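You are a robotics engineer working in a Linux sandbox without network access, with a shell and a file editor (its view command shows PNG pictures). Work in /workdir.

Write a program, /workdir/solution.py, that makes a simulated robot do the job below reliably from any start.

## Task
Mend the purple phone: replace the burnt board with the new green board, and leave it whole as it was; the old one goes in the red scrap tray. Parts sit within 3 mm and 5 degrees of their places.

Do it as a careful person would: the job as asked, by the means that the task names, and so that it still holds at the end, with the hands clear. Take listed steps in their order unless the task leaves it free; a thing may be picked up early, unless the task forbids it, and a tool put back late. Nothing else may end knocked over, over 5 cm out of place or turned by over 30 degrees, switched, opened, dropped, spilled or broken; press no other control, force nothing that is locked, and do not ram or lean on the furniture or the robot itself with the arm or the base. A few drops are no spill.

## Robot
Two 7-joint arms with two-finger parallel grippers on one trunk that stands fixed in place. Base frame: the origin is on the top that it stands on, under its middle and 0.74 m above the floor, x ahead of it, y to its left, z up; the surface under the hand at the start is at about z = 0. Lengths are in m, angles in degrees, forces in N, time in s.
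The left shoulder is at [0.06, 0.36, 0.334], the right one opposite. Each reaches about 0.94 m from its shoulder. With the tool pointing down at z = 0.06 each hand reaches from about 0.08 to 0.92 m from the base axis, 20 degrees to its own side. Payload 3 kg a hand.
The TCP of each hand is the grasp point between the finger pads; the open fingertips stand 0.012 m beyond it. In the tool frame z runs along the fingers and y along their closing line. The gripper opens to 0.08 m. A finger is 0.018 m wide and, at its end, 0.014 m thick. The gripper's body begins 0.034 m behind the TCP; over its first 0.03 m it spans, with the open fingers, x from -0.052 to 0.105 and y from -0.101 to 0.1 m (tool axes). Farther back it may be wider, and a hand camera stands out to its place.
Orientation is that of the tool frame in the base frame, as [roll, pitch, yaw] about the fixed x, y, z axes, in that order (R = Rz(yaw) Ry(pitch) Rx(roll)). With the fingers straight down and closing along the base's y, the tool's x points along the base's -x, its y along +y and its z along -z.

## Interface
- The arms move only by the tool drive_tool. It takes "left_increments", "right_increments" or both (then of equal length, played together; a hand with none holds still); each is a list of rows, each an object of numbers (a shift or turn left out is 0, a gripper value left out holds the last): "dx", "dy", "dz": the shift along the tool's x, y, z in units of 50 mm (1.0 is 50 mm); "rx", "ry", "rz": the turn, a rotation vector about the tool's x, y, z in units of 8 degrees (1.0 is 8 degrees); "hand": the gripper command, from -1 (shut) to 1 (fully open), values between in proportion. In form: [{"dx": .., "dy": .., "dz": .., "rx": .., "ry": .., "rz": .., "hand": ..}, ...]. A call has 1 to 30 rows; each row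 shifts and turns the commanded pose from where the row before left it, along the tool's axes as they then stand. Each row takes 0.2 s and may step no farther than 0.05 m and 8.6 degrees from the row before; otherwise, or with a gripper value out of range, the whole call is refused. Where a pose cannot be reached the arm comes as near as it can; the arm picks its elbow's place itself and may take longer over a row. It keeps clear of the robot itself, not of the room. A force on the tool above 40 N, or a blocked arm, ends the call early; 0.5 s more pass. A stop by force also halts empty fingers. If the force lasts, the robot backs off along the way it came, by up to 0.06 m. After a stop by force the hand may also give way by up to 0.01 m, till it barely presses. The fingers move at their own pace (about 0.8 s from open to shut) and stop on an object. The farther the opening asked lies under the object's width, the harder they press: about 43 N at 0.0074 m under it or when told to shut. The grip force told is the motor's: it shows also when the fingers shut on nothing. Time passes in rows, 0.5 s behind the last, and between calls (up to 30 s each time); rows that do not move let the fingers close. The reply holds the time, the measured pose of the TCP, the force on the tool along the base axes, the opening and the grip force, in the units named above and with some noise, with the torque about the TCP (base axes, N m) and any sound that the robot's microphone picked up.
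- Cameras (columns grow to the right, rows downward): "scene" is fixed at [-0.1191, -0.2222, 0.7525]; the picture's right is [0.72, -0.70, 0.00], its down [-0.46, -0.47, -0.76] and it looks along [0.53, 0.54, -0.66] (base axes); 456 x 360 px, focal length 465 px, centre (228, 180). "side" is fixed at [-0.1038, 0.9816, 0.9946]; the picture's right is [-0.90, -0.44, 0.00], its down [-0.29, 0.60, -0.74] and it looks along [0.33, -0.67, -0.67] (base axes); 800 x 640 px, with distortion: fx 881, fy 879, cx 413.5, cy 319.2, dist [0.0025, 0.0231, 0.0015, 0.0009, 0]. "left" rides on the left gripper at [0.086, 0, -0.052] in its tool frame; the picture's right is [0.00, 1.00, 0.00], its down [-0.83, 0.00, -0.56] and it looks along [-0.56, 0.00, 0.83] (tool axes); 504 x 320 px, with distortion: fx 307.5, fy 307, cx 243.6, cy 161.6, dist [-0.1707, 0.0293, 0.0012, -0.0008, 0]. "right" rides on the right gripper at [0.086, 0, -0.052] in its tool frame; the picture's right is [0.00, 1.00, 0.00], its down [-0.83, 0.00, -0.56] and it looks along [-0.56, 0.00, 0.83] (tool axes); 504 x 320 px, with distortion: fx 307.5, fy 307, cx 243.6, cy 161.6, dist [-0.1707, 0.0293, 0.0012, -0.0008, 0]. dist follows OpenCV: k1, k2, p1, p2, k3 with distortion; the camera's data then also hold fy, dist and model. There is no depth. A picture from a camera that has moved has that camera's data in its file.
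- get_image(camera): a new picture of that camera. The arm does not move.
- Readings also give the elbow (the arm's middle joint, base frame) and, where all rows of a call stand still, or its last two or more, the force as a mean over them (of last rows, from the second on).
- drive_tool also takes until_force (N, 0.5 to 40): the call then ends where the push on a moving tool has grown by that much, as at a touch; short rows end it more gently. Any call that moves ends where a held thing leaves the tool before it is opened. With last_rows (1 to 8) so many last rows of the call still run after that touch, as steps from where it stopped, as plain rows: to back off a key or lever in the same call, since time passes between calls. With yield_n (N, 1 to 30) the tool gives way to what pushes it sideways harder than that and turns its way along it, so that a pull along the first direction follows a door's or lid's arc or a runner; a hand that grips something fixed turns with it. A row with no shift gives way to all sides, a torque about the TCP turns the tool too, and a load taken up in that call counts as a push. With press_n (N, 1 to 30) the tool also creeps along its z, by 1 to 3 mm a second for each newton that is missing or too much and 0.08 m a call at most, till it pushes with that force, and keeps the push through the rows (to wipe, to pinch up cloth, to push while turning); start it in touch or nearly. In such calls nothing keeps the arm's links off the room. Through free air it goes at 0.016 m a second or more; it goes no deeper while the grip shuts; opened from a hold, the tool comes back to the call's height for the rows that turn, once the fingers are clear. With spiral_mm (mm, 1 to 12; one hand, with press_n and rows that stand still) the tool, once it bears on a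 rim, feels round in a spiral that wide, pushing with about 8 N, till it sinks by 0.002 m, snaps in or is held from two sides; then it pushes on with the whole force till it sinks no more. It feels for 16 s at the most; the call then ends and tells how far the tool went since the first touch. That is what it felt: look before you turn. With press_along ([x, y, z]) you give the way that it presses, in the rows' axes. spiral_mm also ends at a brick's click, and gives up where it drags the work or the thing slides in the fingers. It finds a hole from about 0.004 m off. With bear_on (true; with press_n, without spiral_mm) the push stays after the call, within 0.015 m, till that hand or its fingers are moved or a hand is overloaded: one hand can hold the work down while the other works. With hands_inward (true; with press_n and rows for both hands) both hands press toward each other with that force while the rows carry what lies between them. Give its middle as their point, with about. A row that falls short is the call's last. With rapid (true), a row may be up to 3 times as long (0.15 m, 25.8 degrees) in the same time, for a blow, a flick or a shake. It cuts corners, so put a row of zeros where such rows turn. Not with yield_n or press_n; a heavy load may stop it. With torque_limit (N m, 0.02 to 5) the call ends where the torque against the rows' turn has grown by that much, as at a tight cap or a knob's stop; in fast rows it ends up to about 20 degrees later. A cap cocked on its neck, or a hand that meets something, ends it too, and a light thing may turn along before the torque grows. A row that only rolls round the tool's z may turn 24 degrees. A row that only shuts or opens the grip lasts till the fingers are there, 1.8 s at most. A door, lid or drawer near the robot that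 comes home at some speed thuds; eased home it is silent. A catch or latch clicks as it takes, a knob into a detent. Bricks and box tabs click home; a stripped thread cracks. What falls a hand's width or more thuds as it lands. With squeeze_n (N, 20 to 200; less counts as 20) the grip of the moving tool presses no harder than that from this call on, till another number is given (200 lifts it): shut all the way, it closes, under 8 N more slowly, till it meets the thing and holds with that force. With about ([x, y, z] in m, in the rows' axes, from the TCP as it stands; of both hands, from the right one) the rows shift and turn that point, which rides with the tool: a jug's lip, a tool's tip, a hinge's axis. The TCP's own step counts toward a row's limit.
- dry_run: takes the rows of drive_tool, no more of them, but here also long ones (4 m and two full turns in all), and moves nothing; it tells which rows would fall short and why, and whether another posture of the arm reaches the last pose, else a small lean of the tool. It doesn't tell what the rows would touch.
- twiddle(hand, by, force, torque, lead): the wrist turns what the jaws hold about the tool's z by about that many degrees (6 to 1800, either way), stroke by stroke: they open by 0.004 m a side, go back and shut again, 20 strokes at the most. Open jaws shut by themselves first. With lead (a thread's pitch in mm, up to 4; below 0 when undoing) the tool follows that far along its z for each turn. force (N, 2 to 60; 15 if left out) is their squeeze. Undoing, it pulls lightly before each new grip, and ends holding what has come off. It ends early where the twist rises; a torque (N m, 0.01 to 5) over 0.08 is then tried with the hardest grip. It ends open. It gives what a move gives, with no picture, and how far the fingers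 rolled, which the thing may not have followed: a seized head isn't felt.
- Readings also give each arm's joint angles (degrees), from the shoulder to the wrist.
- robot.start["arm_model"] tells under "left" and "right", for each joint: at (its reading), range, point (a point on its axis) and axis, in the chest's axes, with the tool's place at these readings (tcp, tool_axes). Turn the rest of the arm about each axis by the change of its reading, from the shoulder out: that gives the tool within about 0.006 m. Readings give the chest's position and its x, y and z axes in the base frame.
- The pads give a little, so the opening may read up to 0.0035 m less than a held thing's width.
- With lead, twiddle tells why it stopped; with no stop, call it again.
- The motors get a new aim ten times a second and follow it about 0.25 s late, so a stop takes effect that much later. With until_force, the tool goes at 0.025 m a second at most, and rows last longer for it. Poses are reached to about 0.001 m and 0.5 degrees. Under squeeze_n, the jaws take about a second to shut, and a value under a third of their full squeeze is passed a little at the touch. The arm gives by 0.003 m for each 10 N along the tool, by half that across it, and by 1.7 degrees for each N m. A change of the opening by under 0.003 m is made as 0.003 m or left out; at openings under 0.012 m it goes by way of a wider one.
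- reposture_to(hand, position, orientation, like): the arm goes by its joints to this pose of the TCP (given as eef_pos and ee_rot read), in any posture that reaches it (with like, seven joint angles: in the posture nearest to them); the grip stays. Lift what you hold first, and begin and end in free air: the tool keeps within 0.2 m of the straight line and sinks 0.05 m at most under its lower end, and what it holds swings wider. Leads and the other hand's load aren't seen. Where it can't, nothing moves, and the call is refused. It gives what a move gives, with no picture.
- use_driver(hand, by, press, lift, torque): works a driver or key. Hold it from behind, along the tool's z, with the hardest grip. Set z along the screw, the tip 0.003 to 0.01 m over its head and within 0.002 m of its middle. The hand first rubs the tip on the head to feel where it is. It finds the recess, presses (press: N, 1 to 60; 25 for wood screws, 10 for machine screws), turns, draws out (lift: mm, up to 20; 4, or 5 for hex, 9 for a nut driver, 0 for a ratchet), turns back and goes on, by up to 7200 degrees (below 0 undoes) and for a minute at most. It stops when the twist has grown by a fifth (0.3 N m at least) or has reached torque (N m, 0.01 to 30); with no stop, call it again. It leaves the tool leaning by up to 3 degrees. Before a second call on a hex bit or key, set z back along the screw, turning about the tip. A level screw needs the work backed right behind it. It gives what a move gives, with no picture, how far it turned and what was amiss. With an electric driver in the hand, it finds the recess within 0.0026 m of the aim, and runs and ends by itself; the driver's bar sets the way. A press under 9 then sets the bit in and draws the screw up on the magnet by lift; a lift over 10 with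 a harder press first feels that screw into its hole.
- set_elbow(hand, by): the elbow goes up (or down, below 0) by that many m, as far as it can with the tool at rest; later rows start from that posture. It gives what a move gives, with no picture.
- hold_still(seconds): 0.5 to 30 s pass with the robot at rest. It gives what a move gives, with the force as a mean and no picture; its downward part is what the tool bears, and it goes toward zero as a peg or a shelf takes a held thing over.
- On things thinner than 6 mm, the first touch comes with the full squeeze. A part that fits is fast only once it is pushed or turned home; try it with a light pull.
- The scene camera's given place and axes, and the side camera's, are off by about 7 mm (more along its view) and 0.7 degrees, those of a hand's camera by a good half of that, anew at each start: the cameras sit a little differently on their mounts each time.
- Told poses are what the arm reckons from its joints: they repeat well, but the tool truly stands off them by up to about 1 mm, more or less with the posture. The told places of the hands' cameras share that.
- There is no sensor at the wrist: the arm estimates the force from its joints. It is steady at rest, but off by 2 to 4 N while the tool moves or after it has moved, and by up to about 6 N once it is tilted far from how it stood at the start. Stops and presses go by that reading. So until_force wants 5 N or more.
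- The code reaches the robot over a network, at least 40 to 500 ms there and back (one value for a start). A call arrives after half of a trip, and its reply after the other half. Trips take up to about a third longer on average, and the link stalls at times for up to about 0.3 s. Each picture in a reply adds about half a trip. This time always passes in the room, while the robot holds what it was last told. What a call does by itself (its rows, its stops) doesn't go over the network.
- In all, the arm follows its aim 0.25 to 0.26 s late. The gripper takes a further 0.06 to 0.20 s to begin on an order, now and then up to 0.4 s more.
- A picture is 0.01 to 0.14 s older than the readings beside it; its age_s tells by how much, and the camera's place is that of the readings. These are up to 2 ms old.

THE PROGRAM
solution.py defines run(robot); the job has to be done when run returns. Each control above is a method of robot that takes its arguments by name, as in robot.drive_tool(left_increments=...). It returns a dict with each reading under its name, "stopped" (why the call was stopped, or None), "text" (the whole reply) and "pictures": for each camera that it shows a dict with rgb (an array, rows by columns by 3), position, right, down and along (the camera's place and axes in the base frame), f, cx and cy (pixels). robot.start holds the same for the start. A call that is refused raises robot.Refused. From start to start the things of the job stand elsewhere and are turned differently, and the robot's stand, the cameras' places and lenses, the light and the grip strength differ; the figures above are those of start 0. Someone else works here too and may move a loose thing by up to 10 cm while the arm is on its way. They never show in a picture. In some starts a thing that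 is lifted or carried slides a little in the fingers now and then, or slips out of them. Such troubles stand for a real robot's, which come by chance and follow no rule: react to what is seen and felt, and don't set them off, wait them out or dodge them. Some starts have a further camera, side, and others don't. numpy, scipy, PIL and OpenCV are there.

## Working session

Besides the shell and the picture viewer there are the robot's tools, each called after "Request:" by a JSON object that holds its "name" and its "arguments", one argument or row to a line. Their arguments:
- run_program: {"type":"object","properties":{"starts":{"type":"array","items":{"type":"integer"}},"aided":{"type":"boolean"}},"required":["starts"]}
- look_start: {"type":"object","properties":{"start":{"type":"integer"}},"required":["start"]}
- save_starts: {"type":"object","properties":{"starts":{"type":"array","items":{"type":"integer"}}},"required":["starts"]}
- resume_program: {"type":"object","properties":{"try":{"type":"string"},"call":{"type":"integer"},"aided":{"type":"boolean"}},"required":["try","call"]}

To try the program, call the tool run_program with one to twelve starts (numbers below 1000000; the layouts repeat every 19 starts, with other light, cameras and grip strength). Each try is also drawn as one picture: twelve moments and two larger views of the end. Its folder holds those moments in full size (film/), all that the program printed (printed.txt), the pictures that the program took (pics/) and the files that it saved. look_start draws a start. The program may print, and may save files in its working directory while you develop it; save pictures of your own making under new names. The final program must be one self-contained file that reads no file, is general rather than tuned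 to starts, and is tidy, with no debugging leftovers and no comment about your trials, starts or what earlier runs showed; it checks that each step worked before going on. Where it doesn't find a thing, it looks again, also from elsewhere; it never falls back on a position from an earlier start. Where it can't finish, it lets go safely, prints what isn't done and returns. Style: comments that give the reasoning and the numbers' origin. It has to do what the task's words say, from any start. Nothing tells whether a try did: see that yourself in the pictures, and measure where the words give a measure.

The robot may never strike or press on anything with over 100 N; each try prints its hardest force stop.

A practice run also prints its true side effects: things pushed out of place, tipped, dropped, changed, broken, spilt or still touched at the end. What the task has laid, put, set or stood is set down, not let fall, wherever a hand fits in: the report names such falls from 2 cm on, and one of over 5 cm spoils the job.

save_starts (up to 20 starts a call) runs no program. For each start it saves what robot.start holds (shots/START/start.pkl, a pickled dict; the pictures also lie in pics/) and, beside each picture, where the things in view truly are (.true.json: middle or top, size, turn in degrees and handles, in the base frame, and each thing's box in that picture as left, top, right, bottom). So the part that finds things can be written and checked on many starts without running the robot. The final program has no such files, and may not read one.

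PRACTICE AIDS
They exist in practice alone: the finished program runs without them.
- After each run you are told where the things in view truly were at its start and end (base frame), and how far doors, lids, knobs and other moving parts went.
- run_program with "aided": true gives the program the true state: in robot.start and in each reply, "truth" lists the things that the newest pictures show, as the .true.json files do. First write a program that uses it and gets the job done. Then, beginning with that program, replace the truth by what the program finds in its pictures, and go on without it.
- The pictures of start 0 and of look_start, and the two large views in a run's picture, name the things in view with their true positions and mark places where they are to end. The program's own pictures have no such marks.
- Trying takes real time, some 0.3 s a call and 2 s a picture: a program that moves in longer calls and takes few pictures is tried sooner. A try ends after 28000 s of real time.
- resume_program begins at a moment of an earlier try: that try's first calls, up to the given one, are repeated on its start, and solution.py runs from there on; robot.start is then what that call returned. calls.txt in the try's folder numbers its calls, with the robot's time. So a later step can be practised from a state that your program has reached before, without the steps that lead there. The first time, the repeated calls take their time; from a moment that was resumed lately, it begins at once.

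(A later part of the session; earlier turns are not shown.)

```bash
cd /workdir; ls; ls dev runs; cat runs/010_start0/printed.txt | head -100; cat dev/lib.py
```

```text
dev
pics
runs
shots
solution.py
start0
tmp
dev:
e1.py
e2.py
e3.py
e4.py
e5.py
e6.py
e7.py
e8.py
e9.py
lib.py
mont.py

runs:
002_start0
003_start0
004_start0
005_start0
006_start0
007_start0
008_start0
009_start0
010_start0
{'name': 'purple back cover', 'centre': [0.36, -0.02, 0.005], 'size': [0.058, 0.126, 0.01], 'yaw': -90.0, 'tilt': 0, 'foot_top_z': [0.0, 0.01]}
{'name': 'purple back cover', 'centre': [0.284, -0.036, 0.005], 'size': [0.058, 0.126, 0.01], 'yaw': -89.0, 'tilt': 0, 'foot_top_z': [0.0, 0.01]}
{'name': 'purple back cover', 'centre': [0.284, -0.036, 0.005], 'size': [0.058, 0.126, 0.01], 'yaw': -89.0, 'tilt': 0, 'foot_top_z': [0.0, 0.01]}
{'name': 'purple back cover', 'centre': [0.284, -0.036, 0.005], 'size': [0.058, 0.126, 0.01], 'yaw': -89.0, 'tilt': 0, 'foot_top_z': [0.0, 0.01]}
fine [ 0.284  -0.036   0.0135] | t 615.3 [0.2837, -0.0363, 0.0138] [-179.8, 0.0, -178.8] F [0.2, -0.5, 0.7] T [0.1, 0.1, 0.1] gap 0.0722 0.0 ['stops so far: 1, the hardest at 40 N']
grip 0.0200 | t 617.4 [0.2837, -0.0364, 0.014] [-179.8, 0.0, -178.8] F [0.3, -0.5, 0.9] T [0.11, 0.13, 0.1] gap 0.0574 26.4 ['stops so far: 1, the hardest at 40 N']
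fine [0.325  0.101  0.0565] | t 626.4 [0.3251, 0.101, 0.0566] [-180.0, -0.1, -179.9] F [-0.1, 0.3, 0.3] T [-0.02, -0.04, -0.06] gap 0.0574 26.7 ['stops so far: 1, the hardest at 40 N']
PROBE purple 0 1.0 0  z above home 3.8 | t 629.8 [0.3244, 0.101, 0.0473] [-180.0, -0.1, -179.9] F [0.0, 0.4, -0.6] T [-0.02, 0.05, -0.05] gap 0.0574 26.7 ['stops so far: 1, the hardest at 40 N', "stopped in row 13 (right hand): the force on the tool changed by as much as was asked; the commanded pose now lies on the row's line, as far along as "]
    T purple back cover [0.325, 0.101, 0.038] [0.058, 0.126, 0.01] -90.0 0 [0.033, 0.043]
    T clamped phone [0.329, 0.1, 0.019] [0.12, 0.178, 0.038] -90.0 0 [0.0, 0.038]
fine [0.325  0.102  0.0565] | t 634.8 [0.325, 0.1017, 0.0566] [-180.0, -0.1, -179.9] F [0.0, 0.7, -1.1] T [-0.11, 0.08, -0.11] gap 0.0574 26.8 ['stops so far: 1, the hardest at 40 N']
PROBE purple 0 2 0  z above home 2.8 | t 638.1 [0.3244, 0.1011, 0.0463] [-179.9, -0.2, -179.9] F [-0.5, -2.3, 0.4] T [-0.08, 0.24, 0.1] gap 0.0574 27.0 ['stops so far: 1, the hardest at 40 N', "stopped in row 12 (right hand): the force on the tool changed by as much as was asked; the commanded pose now lies on the row's line, as far along as "]
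    T purple back cover [0.325, 0.101, 0.037] [0.058, 0.126, 0.01] -90.0 0 [0.032, 0.043]
    T clamped phone [0.329, 0.1, 0.019] [0.12, 0.178, 0.038] -90.0 0 [0.0, 0.038]
fine [0.325  0.099  0.0565] | t 641.0 [0.3252, 0.0992, 0.0567] [-179.7, 0.2, 179.6] F [-0.4, 1.2, -1.6] T [-0.15, 0.17, -0.06] gap 0.0574 26.4 ['stops so far: 1, the hardest at 40 N']
PROBE purple 0 -1 0  z above home 1.9 | t 644.8 [0.3257, 0.0992, 0.0454] [-179.6, 0.2, 179.6] F [-0.2, 0.3, 0.6] T [-0.13, 0.06, 0.09] gap 0.0574 26.8 ['stops so far: 1, the hardest at 40 N', "stopped in row 15 (right hand): the force on the tool changed by as much as was asked; the commanded pose now lies on the row's line, as far along as "]
    T purple back cover [0.326, 0.099, 0.036] [0.058, 0.126, 0.01] -90.0 0 [0.031, 0.041]
    T clamped phone [0.329, 0.1, 0.019] [0.12, 0.178, 0.038] -90.0 0 [0.0, 0.038]
fine [0.325  0.098  0.0565] | t 647.7 [0.325, 0.0981, 0.0562] [179.9, 0.2, 180.0] F [0.0, 0.3, -1.2] T [-0.03, 0.08, -0.04] gap 0.0574 26.8 ['stops so far: 1, the hardest at 40 N']
PROBE purple 0 -2 0  z above home 8.3 | t 650.1 [0.3251, 0.0984, 0.0518] [179.9, 0.2, 180.0] F [-0.3, -0.3, 0.8] T [0.03, 0.11, 0.13] gap 0.0574 26.5 ['stops so far: 1, the hardest at 40 N', "stopped in row 8 (right hand): the force on the tool changed by as much as was asked; the commanded pose now lies on the row's line, as far along as t"]
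    T purple back cover [0.326, 0.098, 0.043] [0.058, 0.126, 0.01] -90.0 0 [0.038, 0.048]
    T clamped phone [0.329, 0.1, 0.019] [0.12, 0.178, 0.038] -90.0 0 [0.0, 0.038]
fine [0.326  0.1    0.0565] | t 655.6 [0.3259, 0.1005, 0.0569] [-179.8, -0.1, -180.0] F [-0.3, -1.1, -1.2] T [0.17, -0.03, -0.07] gap 0.0574 26.8 ['stops so far: 1, the hardest at 40 N']
PROBE purple 1.0 0 0  z above home 3.0 | t 658.7 [0.3249, 0.1004, 0.0465] [-179.7, -0.2, -179.9] F [-3.5, -0.7, 0.1] T [0.05, -0.04, 0.05] gap 0.0574 26.7 ['stops so far: 1, the hardest at 40 N', "stopped in row 11 (right hand): the force on the tool changed by as much as was asked; the commanded pose now lies on the row's line, as far along as "]
    T purple back cover [0.325, 0.1, 0.038] [0.058, 0.126, 0.01] -90.0 0 [0.032, 0.043]
    T clamped phone [0.329, 0.1, 0.019] [0.12, 0.178, 0.038] -90.0 0 [0.0, 0.038]
fine [0.327  0.1    0.0565] | t 664.5 [0.3266, 0.1006, 0.0565] [-179.8, -0.1, 180.0] F [0.8, 0.5, -0.2] T [-0.11, 0.15, -0.06] gap 0.0574 26.9 ['stops so far: 1, the hardest at 40 N']
PROBE purple 2 0 0  z above home 8.2 | t 667.2 [0.3266, 0.0996, 0.0517] [-179.8, -0.2, 180.0] F [0.8, -0.1, 2.0] T [-0.04, 0.17, 0.1] gap 0.0574 26.3 ['stops so far: 1, the hardest at 40 N', "stopped in row 9 (right hand): the force on the tool changed by as much as was asked; the commanded pose now lies on the row's line, as far along as t"]
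    T purple back cover [0.327, 0.099, 0.043] [0.058, 0.126, 0.01] -90.0 0 [0.037, 0.048]
    T clamped phone [0.329, 0.1, 0.019] [0.12, 0.178, 0.038] -90.0 0 [0.0, 0.038]
fine [0.324  0.1    0.0565] | t 672.8 [0.3243, 0.1004, 0.0574] [-179.8, 0.0, -180.0] F [0.6, 0.2, -0.2] T [0.05, 0.07, -0.13] gap 0.0574 26.7 ['stops so far: 1, the hardest at 40 N']
PROBE purple -1 0 0  z above home 1.9 | t 676.4 [0.3242, 0.1002, 0.0454] [179.8, -0.1, -180.0] F [0.2, 0.7, 1.1] T [-0.09, 0.1, 0.03] gap 0.0574 26.7 ['stops so far: 1, the hardest at 40 N', "stopped in row 14 (right hand): the force on the tool changed by as much as was asked; the commanded pose now lies on the row's line, as far along as "]
    T purple back cover [0.325, 0.1, 0.036] [0.058, 0.126, 0.01] -90.0 1 [0.031, 0.042]
    T clamped phone [0.329, 0.1, 0.019] [0.12, 0.178, 0.038] -90.0 0 [0.0, 0.038]
fine [0.323  0.1    0.0565] | t 682.3 [0.3227, 0.1005, 0.0567] [-179.9, 0.3, 180.0] F [0.5, 0.8, -1.0] T [-0.07, 0.12, -0.14] gap 0.0574 26.8 ['stops so far: 1, the hardest at 40 N']
PROBE purple -2 0 0  z above home 1.6 | t 686.1 [0.3238, 0.1003, 0.0451] [-179.9, 0.3, 180.0] F [1.1, 1.4, 1.5] T [-0.17, 0.16, 0.08] gap 0.0574 27.2 ['stops so far: 1, the hardest at 40 N', "stopped in row 15 (right hand): the force on the tool changed by as much as was asked; the commanded pose now lies on the row's line, as far along as "]
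    T purple back cover [0.324, 0.1, 0.036] [0.058, 0.126, 0.01] -90.0 0 [0.031, 0.041]
    T clamped phone [0.329, 0.1, 0.019] [0.12, 0.178, 0.038] -90.0 0 [0.0, 0.038]
fine [0.325  0.1    0.0565] | t 692.0 [0.3248, 0.1, 0.057] [-179.8, -0.1, -179.0] F [0.4, 0.6, -0.8] T [-0.02, 0.11, -0.03] gap 0.0574 26.9 ['stops so far: 1, the hardest at 40 N']
PROBE purple 0 0 1  z above home 8.0 | t 694.5 [0.3247, 0.1002, 0.0515] [-179.8, -0.2, -179.0] F [0.7, 0.8, 0.9] T [-0.01, 0.12, 0.05] gap 0.0574 26.4 ['stops so far: 1, the hardest at 40 N', "stopped in row 9 (right hand): the force on the tool changed by as much as was asked; the commanded pose now lies on the row's line, as far along as t"]
    T purple back cover [0.325, 0.1, 0.043] [0.058, 0.126, 0.01] -89.0 0 [0.037, 0.048]
    T clamped phone [0.329, 0.1, 0.019] [0.12, 0.178, 0.038] -90.0 0 [0.0, 0.038]
fine [0.325  0.1    0.0565] | t 697.1 [0.3251, 0.1001, 0.0564] [179.9, 0.3, -178.0] F [0.4, 0.9, -1.2] T [-0.06, 0.13, -0.09] gap 0.0574 26.7 ['stops so far: 1, the hardest at 40 N']
PROBE purple 0 0 2  z above home 8.2 | t 699.4 [0.3248, 0.1004, 0.0517] [179.9, 0.3, -178.0] F [0.3, 0.0, 1.0] T [-0.03, 0.13, 0.02] gap 0.0574 27.1 ['stops so far: 1, the hardest at 40 N', "stopped in row 7 (right hand): the force on the tool changed by as much as was asked; the commanded pose now lies on the row's line, as far along as t"]
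    T purple back cover [0.326, 0.1, 0.043] [0.058, 0.126, 0.01] -88.0 0 [0.038, 0.048]
    T clamped phone [0.329, 0.1, 0.019] [0.12, 0.178, 0.038] -90.0 0 [0.0, 0.038]
fine [0.325  0.1    0.0565] | t 701.9 [0.325, 0.1003, 0.0565] [179.9, 0.3, -179.9] F [0.3, 1.6, -1.3] T [-0.22, 0.19, -0.17] gap 0.0574 26.4 ['stops so far: 1, the hardest at 40 N']
PROBE purple 0 0 0  z above home 1.8 | t 705.8 [0.3245, 0.1002, 0.0453] [179.9, 0.3, -179.9] F [0.1, 0.5, 1.3] T [-0.03, 0.1, -0.1] gap 0.0574 26.6 ['stops so far: 1, the hardest at 40 N', "stopped in row 15 (right hand): the force on the tool changed by as much as was asked; the commanded pose now lies on the row's line, as far along as "]
    T purple back cover [0.325, 0.1, 0.036] [0.058, 0.126, 0.01] -90.0 0 [0.031, 0.041]
    T clamped phone [0.329, 0.1, 0.019] [0.12, 0.178, 0.038] -90.0 0 [0.0, 0.038]
fine [0.325  0.1    0.0555] | t 713.6 [0.3253, 0.0993, 0.055] [-179.9, 0.0, 179.9] F [1.7, 0.1, 0.4] T [-0.08, 0.25, -0.02] gap 0.0574 26.6 ['stops so far: 1, the hardest at 40 N']
go [0.325  0.1    0.0395] | t 716.9 [0.3244, 0.1001, 0.0468] [180.0, -0.1, 179.9] F [0.0, 0.9, 0.5] T [-0.11, 0.16, 0.0] gap 0.0574 26.4 ['stops so far: 1, the hardest at 40 N', "stopped in row 10 (right hand): the force on the tool changed by as much as was asked; the commanded pose now lies on the row's line, as far along as "]
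press | t 717.9 [0.3246, 0.0999, 0.0463] [180.0, -0.1, 179.9] F [-0.9, 2.0, 1.1] T [-0.05, 0.19, 0.03] gap 0.0574 26.2 ['stops so far: 1, the hardest at 40 N']
press | t 718.9 [0.3246, 0.0999, 0.046] [180.0, -0.1, 179.9] F [-1.0, 2.1, 0.9] T [-0.09, 0.18, 0.0] gap 0.0574 26.6 ['stops so far: 1, the hardest at 40 N']
press | t 720.0 [0.3245, 0.1, 0.0454] [180.0, -0.1, 179.9] F [-1.0, 2.2, 1.4] T [-0.06, 0.19, -0.02] gap 0.0574 26.6 ['stops so far: 1, the hardest at 40 N']
press | t 721.0 [0.3246, 0.1001, 0.0452] [180.0, 0.0, 179.9] F [-1.4, 2.0, 3.0] T [-0.12, 0.19, 0.03] gap 0.0574 25.8 ['stops so far: 1, the hardest at 40 N']
press | t 722.0 [0.3246, 0.1001, 0.0452] [180.0, 0.0, 179.9] F [-1.4, 2.0, 2.9] T [-0.11, 0.19, 0.03] gap 0.0574 26.6 ['stops so far: 1, the hardest at 40 N']
press | t 723.0 [0.3247, 0.1002, 0.0451] [180.0, 0.0, 179.9] F [-2.0, 1.3, 5.5] T [-0.16, 0.18, 0.05] gap 0.0574 26.9 ['stops so far: 1, the hardest at 40 N']
press | t 724.0 [0.3247, 0.1003, 0.0451] [180.0, 0.0, 179.9] F [-2.7, 0.5, 8.0] T [-0.14, 0.19, 0.03] gap 0.0574 26.6 ['stops so far: 1, the hardest at 40 N']
press | t 725.0 [0.3248, 0.1004, 0.0451] [180.0, 0.0, 179.9] F [-2.7, 0.5, 8.0] T [-0.14, 0.2, 0.02] gap 0.0574 26.7 ['stops so far: 1, the hardest at 40 N']
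press | t 726.1 [0.3248, 0.1005, 0.045] [-180.0, 0.1, 179.9] F [-3.3, -0.6, 10.5] T [-0.16, 0.19, 0.02] gap 0.0574 26.2 ['stops so far: 1, the hardest at 40 N']
press | t 727.1 [0.3247, 0.1007, 0.0449] [-180.0, 0.1, 179.9] F [-3.9, -1.6, 13.1] T [-0.18, 0.19, 0.03] gap 0.0574 26.4 ['stops so far: 1, the hardest at 40 N']
press | t 728.1 [0.3247, 0.1008, 0.0449] [-180.0, 0.1, 179.9] F [-3.9, -1.6, 12.9] T [-0.17, 0.19, 0.04] gap 0.0574 26.7 ['stops so far: 1, the hardest at 40 N']
press | t 729.1 [0.3248, 0.1009, 0.0448] [-180.0, 0.0, 179.9] F [-4.3, -2.7, 15.5] T [-0.18, 0.25, 0.03] gap 0.0574 26.9 ['stops so far: 1, the hardest at 40 N']
press | t 730.1 [0.3247, 0.1008, 0.0448] [179.9, -0.1, 179.9] F [-2.7, -1.9, 17.3] T [-0.19, 0.33, 0.04] gap 0.0574 25.9 ['stops so far: 1, the hardest at 40 N']
press | t 731.1 [0.3247, 0.1008, 0.0448] [179.9, -0.1, 179.9] F [-2.7, -1.8, 17.2] T [-0.19, 0.32, 0.04] gap 0.0574 26.7 ['stops so far: 1, the hardest at 40 N']
press | t 732.4 [0.3246, 0.1008, 0.0445] [180.0, -0.1, 179.9] F [-3.4, -2.3, 18.7] T [-0.18, 0.12, 0.02] gap 0.0574 26.7 ['heard: snap', 'stops so far: 1, the hardest at 40 N']
grip 0.0700 | t 734.0 [0.3246, 0.1008, 0.0445] [180.0, 0.0, 179.9] F [1.3, 0.1, 1.2] T [-0.07, 0.15, 0.03] gap 0.0704 0.0 ['heard: pop', 'stops so far: 1, the hardest at 40 N']
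    T purple back cover [0.327, 0.101, 0.035] [0.058, 0.126, 0.01] -90.0 1 [0.029, 0.041]
    T clamped phone [0.329, 0.1, 0.019] [0.12, 0.178, 0.038] -90.0 0 [0.0, 0.038]
import numpy as np, cv2, pickle, json
from scipy.spatial.transform import Rotation as Rot

def rot_of(rpy): return Rot.from_euler('xyz', rpy, degrees=True).as_matrix()
def Rz(a): return Rot.from_euler('z', a, degrees=True).as_matrix()
def Ry(a): return Rot.from_euler('y', a, degrees=True).as_matrix()
def Rx(a): return Rot.from_euler('x', a, degrees=True).as_matrix()
DOWN = np.diag([-1., 1., -1.])
CAM_T = np.array([0.086, 0, -0.052])
def down(yaw=0, pitch=0): return Rz(yaw) @ Ry(pitch) @ DOWN

class Arm:
    def __init__(s, robot, name):
        s.robot, s.name = robot, name
        s.last = robot.start
        if 'time' not in s.last: s.last = robot.hold_still(seconds=0.5)
        s.p, s.R = s.pose()
    def pose(s, r=None):
        r = r or s.last
        return np.array(r[s.name+'_eef_pos']), rot_of(r[s.name+'_ee_rot'])
    def rows(s, p0, R0, p1, R1, step=0.03, turn=7., n=None):
        rv = Rot.from_matrix(R0.T @ R1).as_rotvec(degrees=True)
        n = n or max(1, int(np.ceil(max(np.linalg.norm(p1-p0)/step, np.linalg.norm(rv)/turn))))
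        out = []
        R = R0
        for i in range(n):
            d = R.T @ (p1-p0)/n/0.05
            r = rv/n/8
            out.append(dict(dx=d[0], dy=d[1], dz=d[2], rx=r[0], ry=r[1], rz=r[2]))
            R = R @ Rot.from_rotvec(rv/n, degrees=True).as_matrix()
        return [{k: float(v) for k, v in o.items()} for o in out]
    def drive(s, rows, **kw):
        s.last = s.robot.drive_tool(**{s.name+'_increments': rows}, **kw)
        if 'out of reach' in s.last['text']:
            s.say('REACH'); raise RuntimeError('reach')
        return s.last
    def go(s, p, R=None, step=0.03, hand=None, say=False, blend=0.3, **kw):
        R = s.R if R is None else R
        p = np.array(p, float)
        rows = s.rows(s.p, s.R, p, R, step)
        if hand is not None: rows[0]['hand'] = hand
        for i in range(0, len(rows), 30):
            r = s.drive(rows[i:i+30], **kw)
        q, Q = s.pose()
        if r['stopped']:
            u = (p - s.p)/np.linalg.norm(p - s.p)
            s.p = s.p + u*((q - s.p) @ u); s.R = R
        else:
            s.p = p + blend*(q-p)
            s.R = Rot.from_rotvec(blend*Rot.from_matrix(Q @ R.T).as_rotvec()).as_matrix() @ R
        if say: s.say('go %s' % np.round(p, 4), R)
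        return r
    def say(s, tag, R=None):
        r = s.last; n = s.name
        extra = [l[:150] for l in r['text'].split('\n') if not l.startswith(('left_', 'right_', 'chest', 'time', 'right joints', 'left joints'))]
        print(tag, '| t', r['time'], r[n+'_eef_pos'], r[n+'_ee_rot'], 'F', r[n+'_force'], 'T', r[n+'_torque'], 'gap', r[n+'_finger_gap'], r[n+'_grip_force'], extra)
    def grip(s, gap, **kw):
        r = s.drive([{'hand': float(np.clip(gap/0.04-1, -1, 1))}], **kw)
        s.say('grip %.4f' % gap)
        return r
    def pic(s, tag, cam=None):
        cam = cam or s.name
        r = s.robot.get_image(camera=cam)
        p = r['pictures'][cam]
        cv2.imwrite('%s.png' % tag, p['rgb'][:, :, ::-1])
        r['reading'] = {k: v for k, v in s.last.items() if k not in ('pictures', 'truth')}
        pickle.dump(r, open('%s.pkl' % tag, 'wb'))
        return r
    def look(s, target, dist, yaw=0, pitch=0, **kw):
        R = down(yaw, pitch)
        along = R @ np.array([-0.5625, 0, 0.8268])
        return s.go(np.array(target) - dist*along - R @ CAM_T, R, **kw)
def truth(r, only=None):
    for t in r.get('truth', []):
        if t['name'] in ('leaflet', 'scrap', 'green battery cell', 'white cell rest'): continue
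        if only and not any(o in t['name'] for o in only): continue
        print('    T', t['name'], t.get('centre'), t['size'], t['yaw'], t.get('tilt'), t.get('foot_top_z'))
def tr(r, name):
    for t in r['truth']:
        if name in t['name']: return t
def fine(A, p, R=None, n=5, tol=0.00035):
    p = np.array(p)
    A.go(p, R, step=0.01)
    for i in range(n):
        if np.abs(A.pose()[0]-p).max() < tol: break
        A.go(p, R, step=0.01, blend=0.6)
    A.say('fine %s' % np.round(p, 4))
def take(A, x, y, z, w, tag, sq=30, yaw=0, n=12):
    R = down(yaw)
    A.go([x, y, 0.07], R, hand=(w+0.014)/0.04-1)
    A.pic(tag+'_pre')
    fine(A, [x, y, z], R)
    A.pic(tag+'_open')
    A.grip(0.02, squeeze_n=sq)
    A.pic(tag+'_g')
    for i in range(n):
        r = A.go(A.p + [0, 0, 0.001], blend=0); A.say('lift')
        if 'pop' in r['text'] or A.pose()[0][2] > z + 0.004: break
    A.go([x, y, 0.07], step=0.01)
    A.pic(tag+'_up')
def put(A, x, y, w, tag):
    A.go([x, y, 0.07])
    A.pic(tag+'_carry')
    A.go([x, y, 0.025])
    A.go([x, y, 0.005], until_force=6, step=0.002, say=True)
    A.grip(w+0.012)
    A.go([x, y, 0.07])
    return A.pic(tag+'_put')
def pressdown(A, x, y, z0, fmax=25, yaw=0, dz=0.0007, n=20):
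    fine(A, [x, y, z0], down(yaw))
    for i in range(n):
        r = A.go(A.p - [0, 0, dz], blend=0); A.say('press')
        if r['right_force'][2] > fmax or 'heard' in r['text']: break
    return r
def probe(A, x, y, zhome, offs, name):
    for dx, dy, da in offs:
        fine(A, [x+dx/1000, y+dy/1000, zhome+0.013], down(da), n=3)
        A.go([x+dx/1000, y+dy/1000, zhome-0.004], until_force=5, step=0.001)
        r = A.pic('p_%s_%d_%d_%d' % (name[:3], dx*10, dy*10, da))
        A.say('PROBE %s %s %s %s  z above home %.1f' % (name, dx, dy, da, (A.pose()[0][2]-zhome)*1000))
        truth(r, [name, 'clamped'])
        A.go([x+dx/1000, y+dy/1000, zhome+0.013], step=0.005)
def finish(A, x, y, zhome, w, name):
    fine(A, [x, y, zhome+0.012], down())
    A.pic(name[:3]+'_over')
    A.go([x, y, zhome-0.004], until_force=5, step=0.001, say=True)
    for i in range(25):
        r = A.go(A.p - [0, 0, 0.0007], blend=0); A.say('press')
        if r['right_force'][2] > 36 or 'heard' in r['text']: break
    A.grip(w+0.012)
    A.go([x, y, 0.07])
    truth(A.pic(name[:3]+'_done'), [name, 'clamped'])
```

View /workdir/start0/pics/000_scene.png

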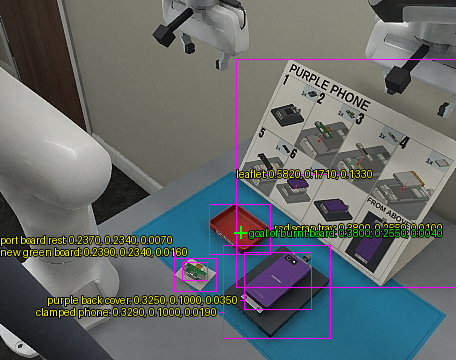

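```bash
cd /workdir; cat dev/mont.py; ls runs/007_start0; cat dev/e7.py; cat dev/e9.py; python3 dev/mont.py tmp/m.png 3 1 1 runs/007_start0/v{0,1,2,3,4,5}_top.png
```

```text
import sys, cv2, numpy as np, os
# usage: mont.py out cols scale flip files...
out, cols, scale, flip = sys.argv[1], int(sys.argv[2]), float(sys.argv[3]), int(sys.argv[4])
ims=[]
for f in sys.argv[5:]:
    im=cv2.imread(f)
    if im is None: print('missing',f); continue
    if flip: im=im[::-1,::-1].copy()
    im=cv2.resize(im,None,fx=scale,fy=scale,interpolation=cv2.INTER_CUBIC)
    cv2.putText(im,os.path.basename(f)[:-4],(5,18),0,0.6,(0,255,255),2)
    ims.append(im)
H=max(i.shape[0] for i in ims);W=max(i.shape[1] for i in ims)
ims=[cv2.copyMakeBorder(i,0,H-i.shape[0],0,W-i.shape[1],0) for i in ims]
while len(ims)%cols: ims.append(np.zeros_like(ims[0]))
cv2.imwrite(out,np.vstack([np.hstack(ims[i:i+cols]) for i in range(0,len(ims),cols)]))
aer_carry.pkl
aer_carry.png
aer_g.pkl
aer_g.png
aer_open.pkl
aer_open.png
aer_pre.pkl
aer_pre.png
aer_put.pkl
aer_put.png
aer_up.pkl
aer_up.png
bat_carry.pkl
bat_carry.png
bat_g.pkl
bat_g.png
bat_open.pkl
bat_open.png
bat_pre.pkl
bat_pre.png
bat_put.pkl
bat_put.png
bat_up.pkl
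bat_up.png
calls.txt
cov_carry.pkl
cov_carry.png
cov_g.pkl
cov_g.png
cov_open.pkl
cov_open.png
cov_pre.pkl
cov_pre.png
cov_put.pkl
cov_put.png
cov_up.pkl
cov_up.png
film
film.png
new_g.pkl
new_g.png
new_open.pkl
new_open.png
new_over.pkl
new_over.png
new_pre.pkl
new_pre.png
new_up.pkl
new_up.png
old_carry.pkl
old_carry.png
old_g.pkl
old_g.png
old_open.pkl
old_open.png
old_pre.pkl
old_pre.png
old_put.pkl
old_put.png
old_up.pkl
old_up.png
pics
printed.txt
solution.py
spk_carry.pkl
spk_carry.png
spk_g.pkl
spk_g.png
spk_open.pkl
spk_open.png
spk_pre.pkl
spk_pre.png
spk_put.pkl
spk_put.png
spk_up.pkl
spk_up.png
v0_0.pkl
v0_0.png
v0_m35.pkl
v0_m35.png
v0_p35.pkl
v0_p35.png
v0_top.pkl
v0_top.png
v1_0.pkl
v1_0.png
v1_m35.pkl
v1_m35.png
v1_p35.pkl
v1_p35.png
v1_top.pkl
v1_top.png
v2_0.pkl
v2_0.png
v2_m35.pkl
v2_m35.png
v2_p35.pkl
v2_p35.png
v2_top.pkl
v2_top.png
v3_0.pkl
v3_0.png
v3_m35.pkl
v3_m35.png
v3_p35.pkl
v3_p35.png
v3_top.pkl
v3_top.png
v4_0.pkl
v4_0.png
v4_m35.pkl
v4_m35.png
v4_p35.pkl
v4_p35.png
v4_top.pkl
v4_top.png
v5_0.pkl
v5_0.png
v5_m35.pkl
v5_m35.png
v5_p35.pkl
v5_p35.png
v5_top.pkl
v5_top.png
def run(robot):
    A = Arm(robot, 'right')
    for dx, dy in [(0, 0.005), (0, 0.004), (0, 0.003), (0, 0.002), (0, 0.001), (0, 0)]:
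        print('OFFSET', dx, dy)
        r = pressdown(A, 0.274+dx, 0.099+dy, 0.047, fmax=20)
        truth(A.pic('t_%d_%d' % (dx*1000, dy*1000)), ['new green', 'clamped'])
        if 'heard' in r['text']: break
        A.go([0.274+dx, 0.099+dy, 0.05])
    A.grip(0.06)
    A.go([0.274, 0.099, 0.08])
    truth(A.pic('end'), ['new green', 'clamped'])
def run(robot):
    A = Arm(robot, 'right')
    offs = [(0,1.0,0),(0,2,0),(0,-1,0),(0,-2,0),(1.0,0,0),(2,0,0),(-1,0,0),(-2,0,0),(0,0,1),(0,0,2),(0,0,0)]
    for k in range(3):
        t = tr(A.pic('x'), 'purple'); print(t)
        x, y, _ = t['centre']
        A.go([x, y, 0.06], down(t['yaw']+90), hand=0.9)
        A.go([x, y, 0.03])
        t2 = tr(A.pic('x'), 'purple'); print(t2)
        if t2['centre'] == t['centre']: break
        A.go([x, y, 0.06])
    take(A, x, y, 0.0135, 0.058, 'cov', n=0, yaw=t['yaw']+90)
    A.go([0.325, 0.1, 0.07], down())
    probe(A, 0.325, 0.1, 0.0435, offs, 'purple')
    finish(A, 0.325, 0.1, 0.0435, 0.058, 'purple')
```

View /workdir/tmp/m.png

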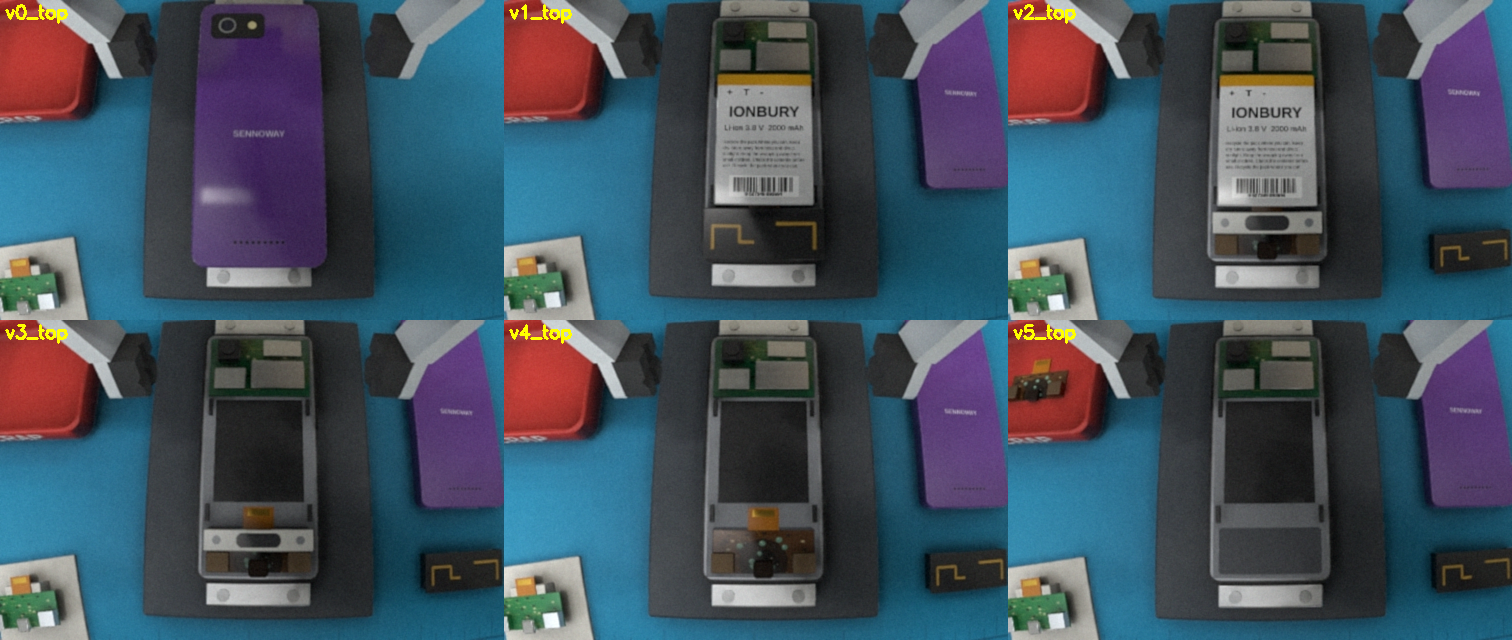

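```bash
cd /workdir; python3 dev/mont.py tmp/m.png 4 0.9 1 runs/007_start0/{cov,aer,bat,spk,old}_{pre,open,up,put}.png
```

```text
(no output)
```

View /workdir/tmp/m.png

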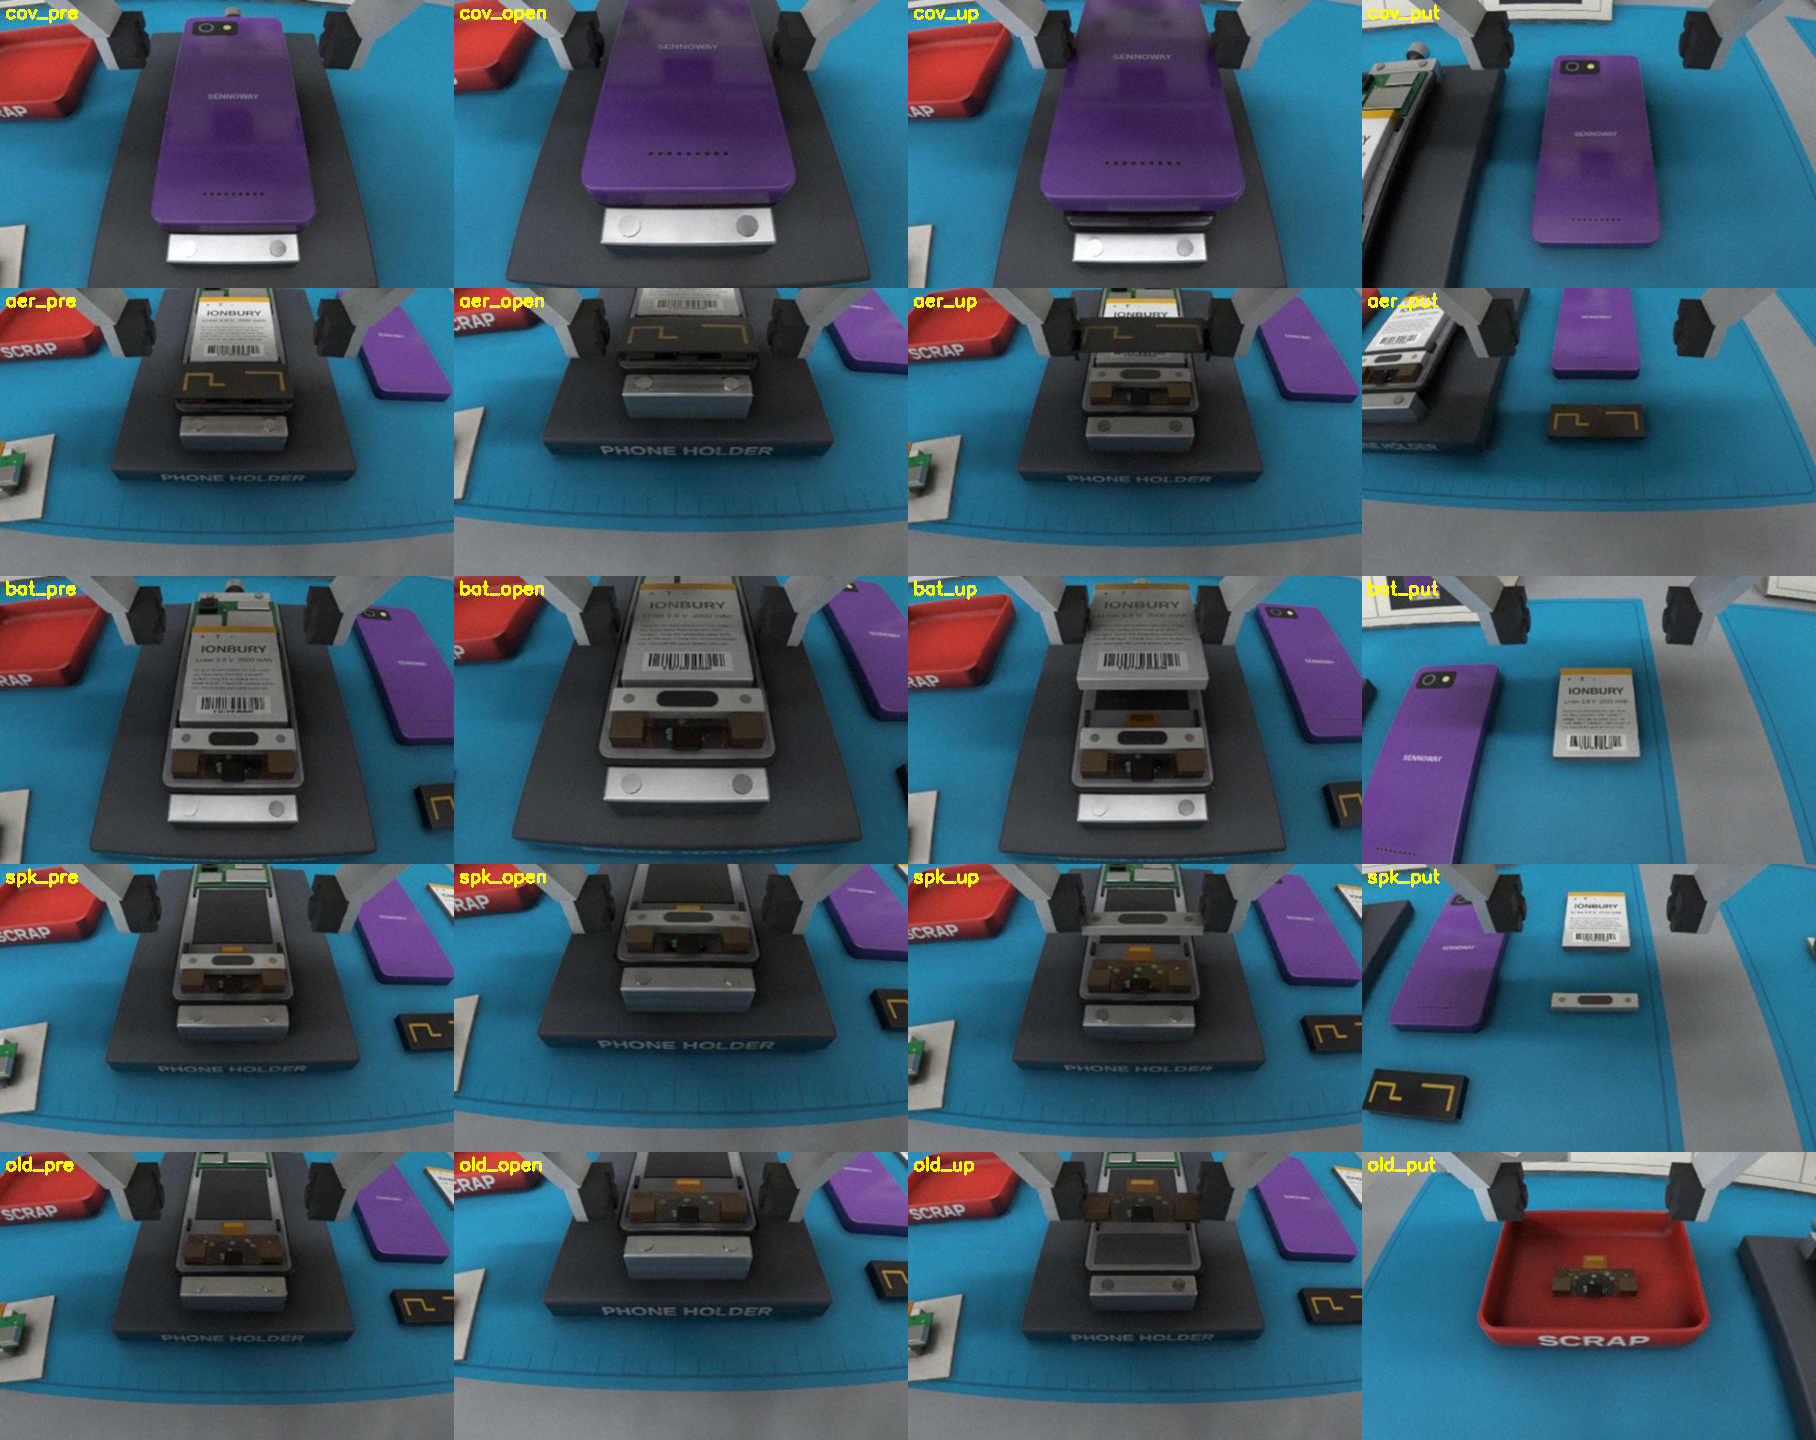

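```bash
cd /workdir; ls shots/4 shots/4/pics; python3 dev/mont.py tmp/m.png 3 0.75 0 shots/{0,4,7,11,16,18}/pics/*side.png; python3 - <<'E'
import pickle,json,glob
for s in range(19):
    d=pickle.load(open(f'shots/{s}/start.pkl','rb'))
    print(s,d['left_eef_pos'],d['right_eef_pos'],d['right_joint angles'], list(d['pictures']))
E
```

```text
shots/4:
pics
start.pkl

shots/4/pics:
000_left.json
000_left.png
000_left.true.json
000_right.json
000_right.png
000_right.true.json
000_scene.json
000_scene.png
000_scene.true.json
000_side.json
000_side.png
000_side.true.json
0 [0.4362, 0.4179, 0.3303] [0.5586, 0.0425, 0.353] [35.2, 15.5, 4.1, 95.0, -1.2, 69.5, 39.7] ['scene', 'right', 'left', 'side']
1 [0.4473, 0.4391, 0.3162] [0.5554, -0.0705, 0.3497] [25.9, 3.7, 4.5, 111.2, -0.3, 65.1, 30.5] ['scene', 'right', 'left', 'side']
2 [0.4241, 0.4934, 0.3528] [0.4804, 0.0667, 0.2498] [41.0, 13.7, 4.7, 113.3, -1.4, 53.2, 46.4] ['scene', 'right', 'left', 'side']
3 [0.4966, 0.4527, 0.3116] [0.5704, -0.1232, 0.3533] [20.2, 1.7, 4.7, 113.3, 0.0, 65.0, 25.0] ['scene', 'right', 'left', 'side']
4 [0.4682, 0.3464, 0.343] [0.5354, -0.015, 0.2625] [31.0, 10.9, 5.2, 115.1, -1.2, 54.0, 36.7] ['scene', 'right', 'left', 'side']
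5 [0.4739, 0.4149, 0.3187] [0.5194, -0.0003, 0.2777] [33.3, 9.2, 4.9, 115.2, -1.0, 55.7, 38.7] ['scene', 'right', 'left', 'side']
6 [0.4873, 0.463, 0.3142] [0.5563, -0.064, 0.3107] [25.3, 6.3, 5.7, 113.9, -0.7, 59.9, 31.4] ['scene', 'right', 'left', 'side']
7 [0.5593, 0.3721, 0.2656] [0.6418, -0.1129, 0.3268] [18.9, 14.9, 4.5, 99.7, -1.3, 65.4, 23.8] ['scene', 'right', 'left', 'side']
8 [0.5155, 0.3587, 0.2964] [0.6008, -0.1322, 0.2937] [17.3, 8.7, 5.8, 113.2, -1.0, 58.1, 23.6] ['scene', 'right', 'left', 'side']
9 [0.4982, 0.4067, 0.2745] [0.6311, -0.1185, 0.3042] [19.4, 13.7, 3.8, 104.7, -1.0, 61.6, 23.6] ['scene', 'right', 'left', 'side']
10 [0.4648, 0.3504, 0.3284] [0.5467, -0.1129, 0.3099] [22.4, 1.0, 4.6, 120.7, -0.1, 58.4, 27.0] ['scene', 'right', 'left', 'side']
11 [0.4807, 0.4687, 0.2872] [0.6536, -0.0127, 0.2505] [29.3, 28.6, 1.3, 90.5, -0.7, 60.9, 30.7] ['scene', 'right', 'left', 'side']
12 [0.4346, 0.3527, 0.3372] [0.5912, -0.121, 0.249] [20.6, 11.1, 3.7, 117.1, -0.9, 51.8, 24.8] ['scene', 'right', 'left', 'side']
13 [0.4893, 0.3322, 0.3504] [0.5404, -0.0831, 0.3334] [25.4, 1.2, 4.5, 116.9, 0.0, 62.0, 30.1] ['scene', 'right', 'left', 'side']
14 [0.5417, 0.4128, 0.3116] [0.5078, -0.0967, 0.2621] [25.9, 0.1, 4.6, 129.5, 0.0, 50.5, 30.5] ['scene', 'right', 'left', 'side']
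15 [0.3996, 0.5404, 0.2583] [0.4848, 0.0121, 0.2721] [35.3, 6.5, 6.1, 119.6, -0.8, 53.9, 41.9] ['scene', 'right', 'left', 'side']
16 [0.3779, 0.5553, 0.299] [0.5222, 0.0915, 0.3077] [-1.2, 28.0, 54.3, 96.9, -24.2, 67.7, 59.4] ['scene', 'right', 'left', 'side']
17 [0.5134, 0.3476, 0.3385] [0.4848, -0.02, 0.2674] [34.0, 3.6, 4.7, 124.2, -0.5, 52.4, 39.0] ['scene', 'right', 'left', 'side']
18 [0.4842, 0.4653, 0.339] [0.6212, -0.1062, 0.2934] [20.9, 13.6, 3.7, 106.5, -1.0, 59.9, 25.0] ['scene', 'right', 'left', 'side']
```

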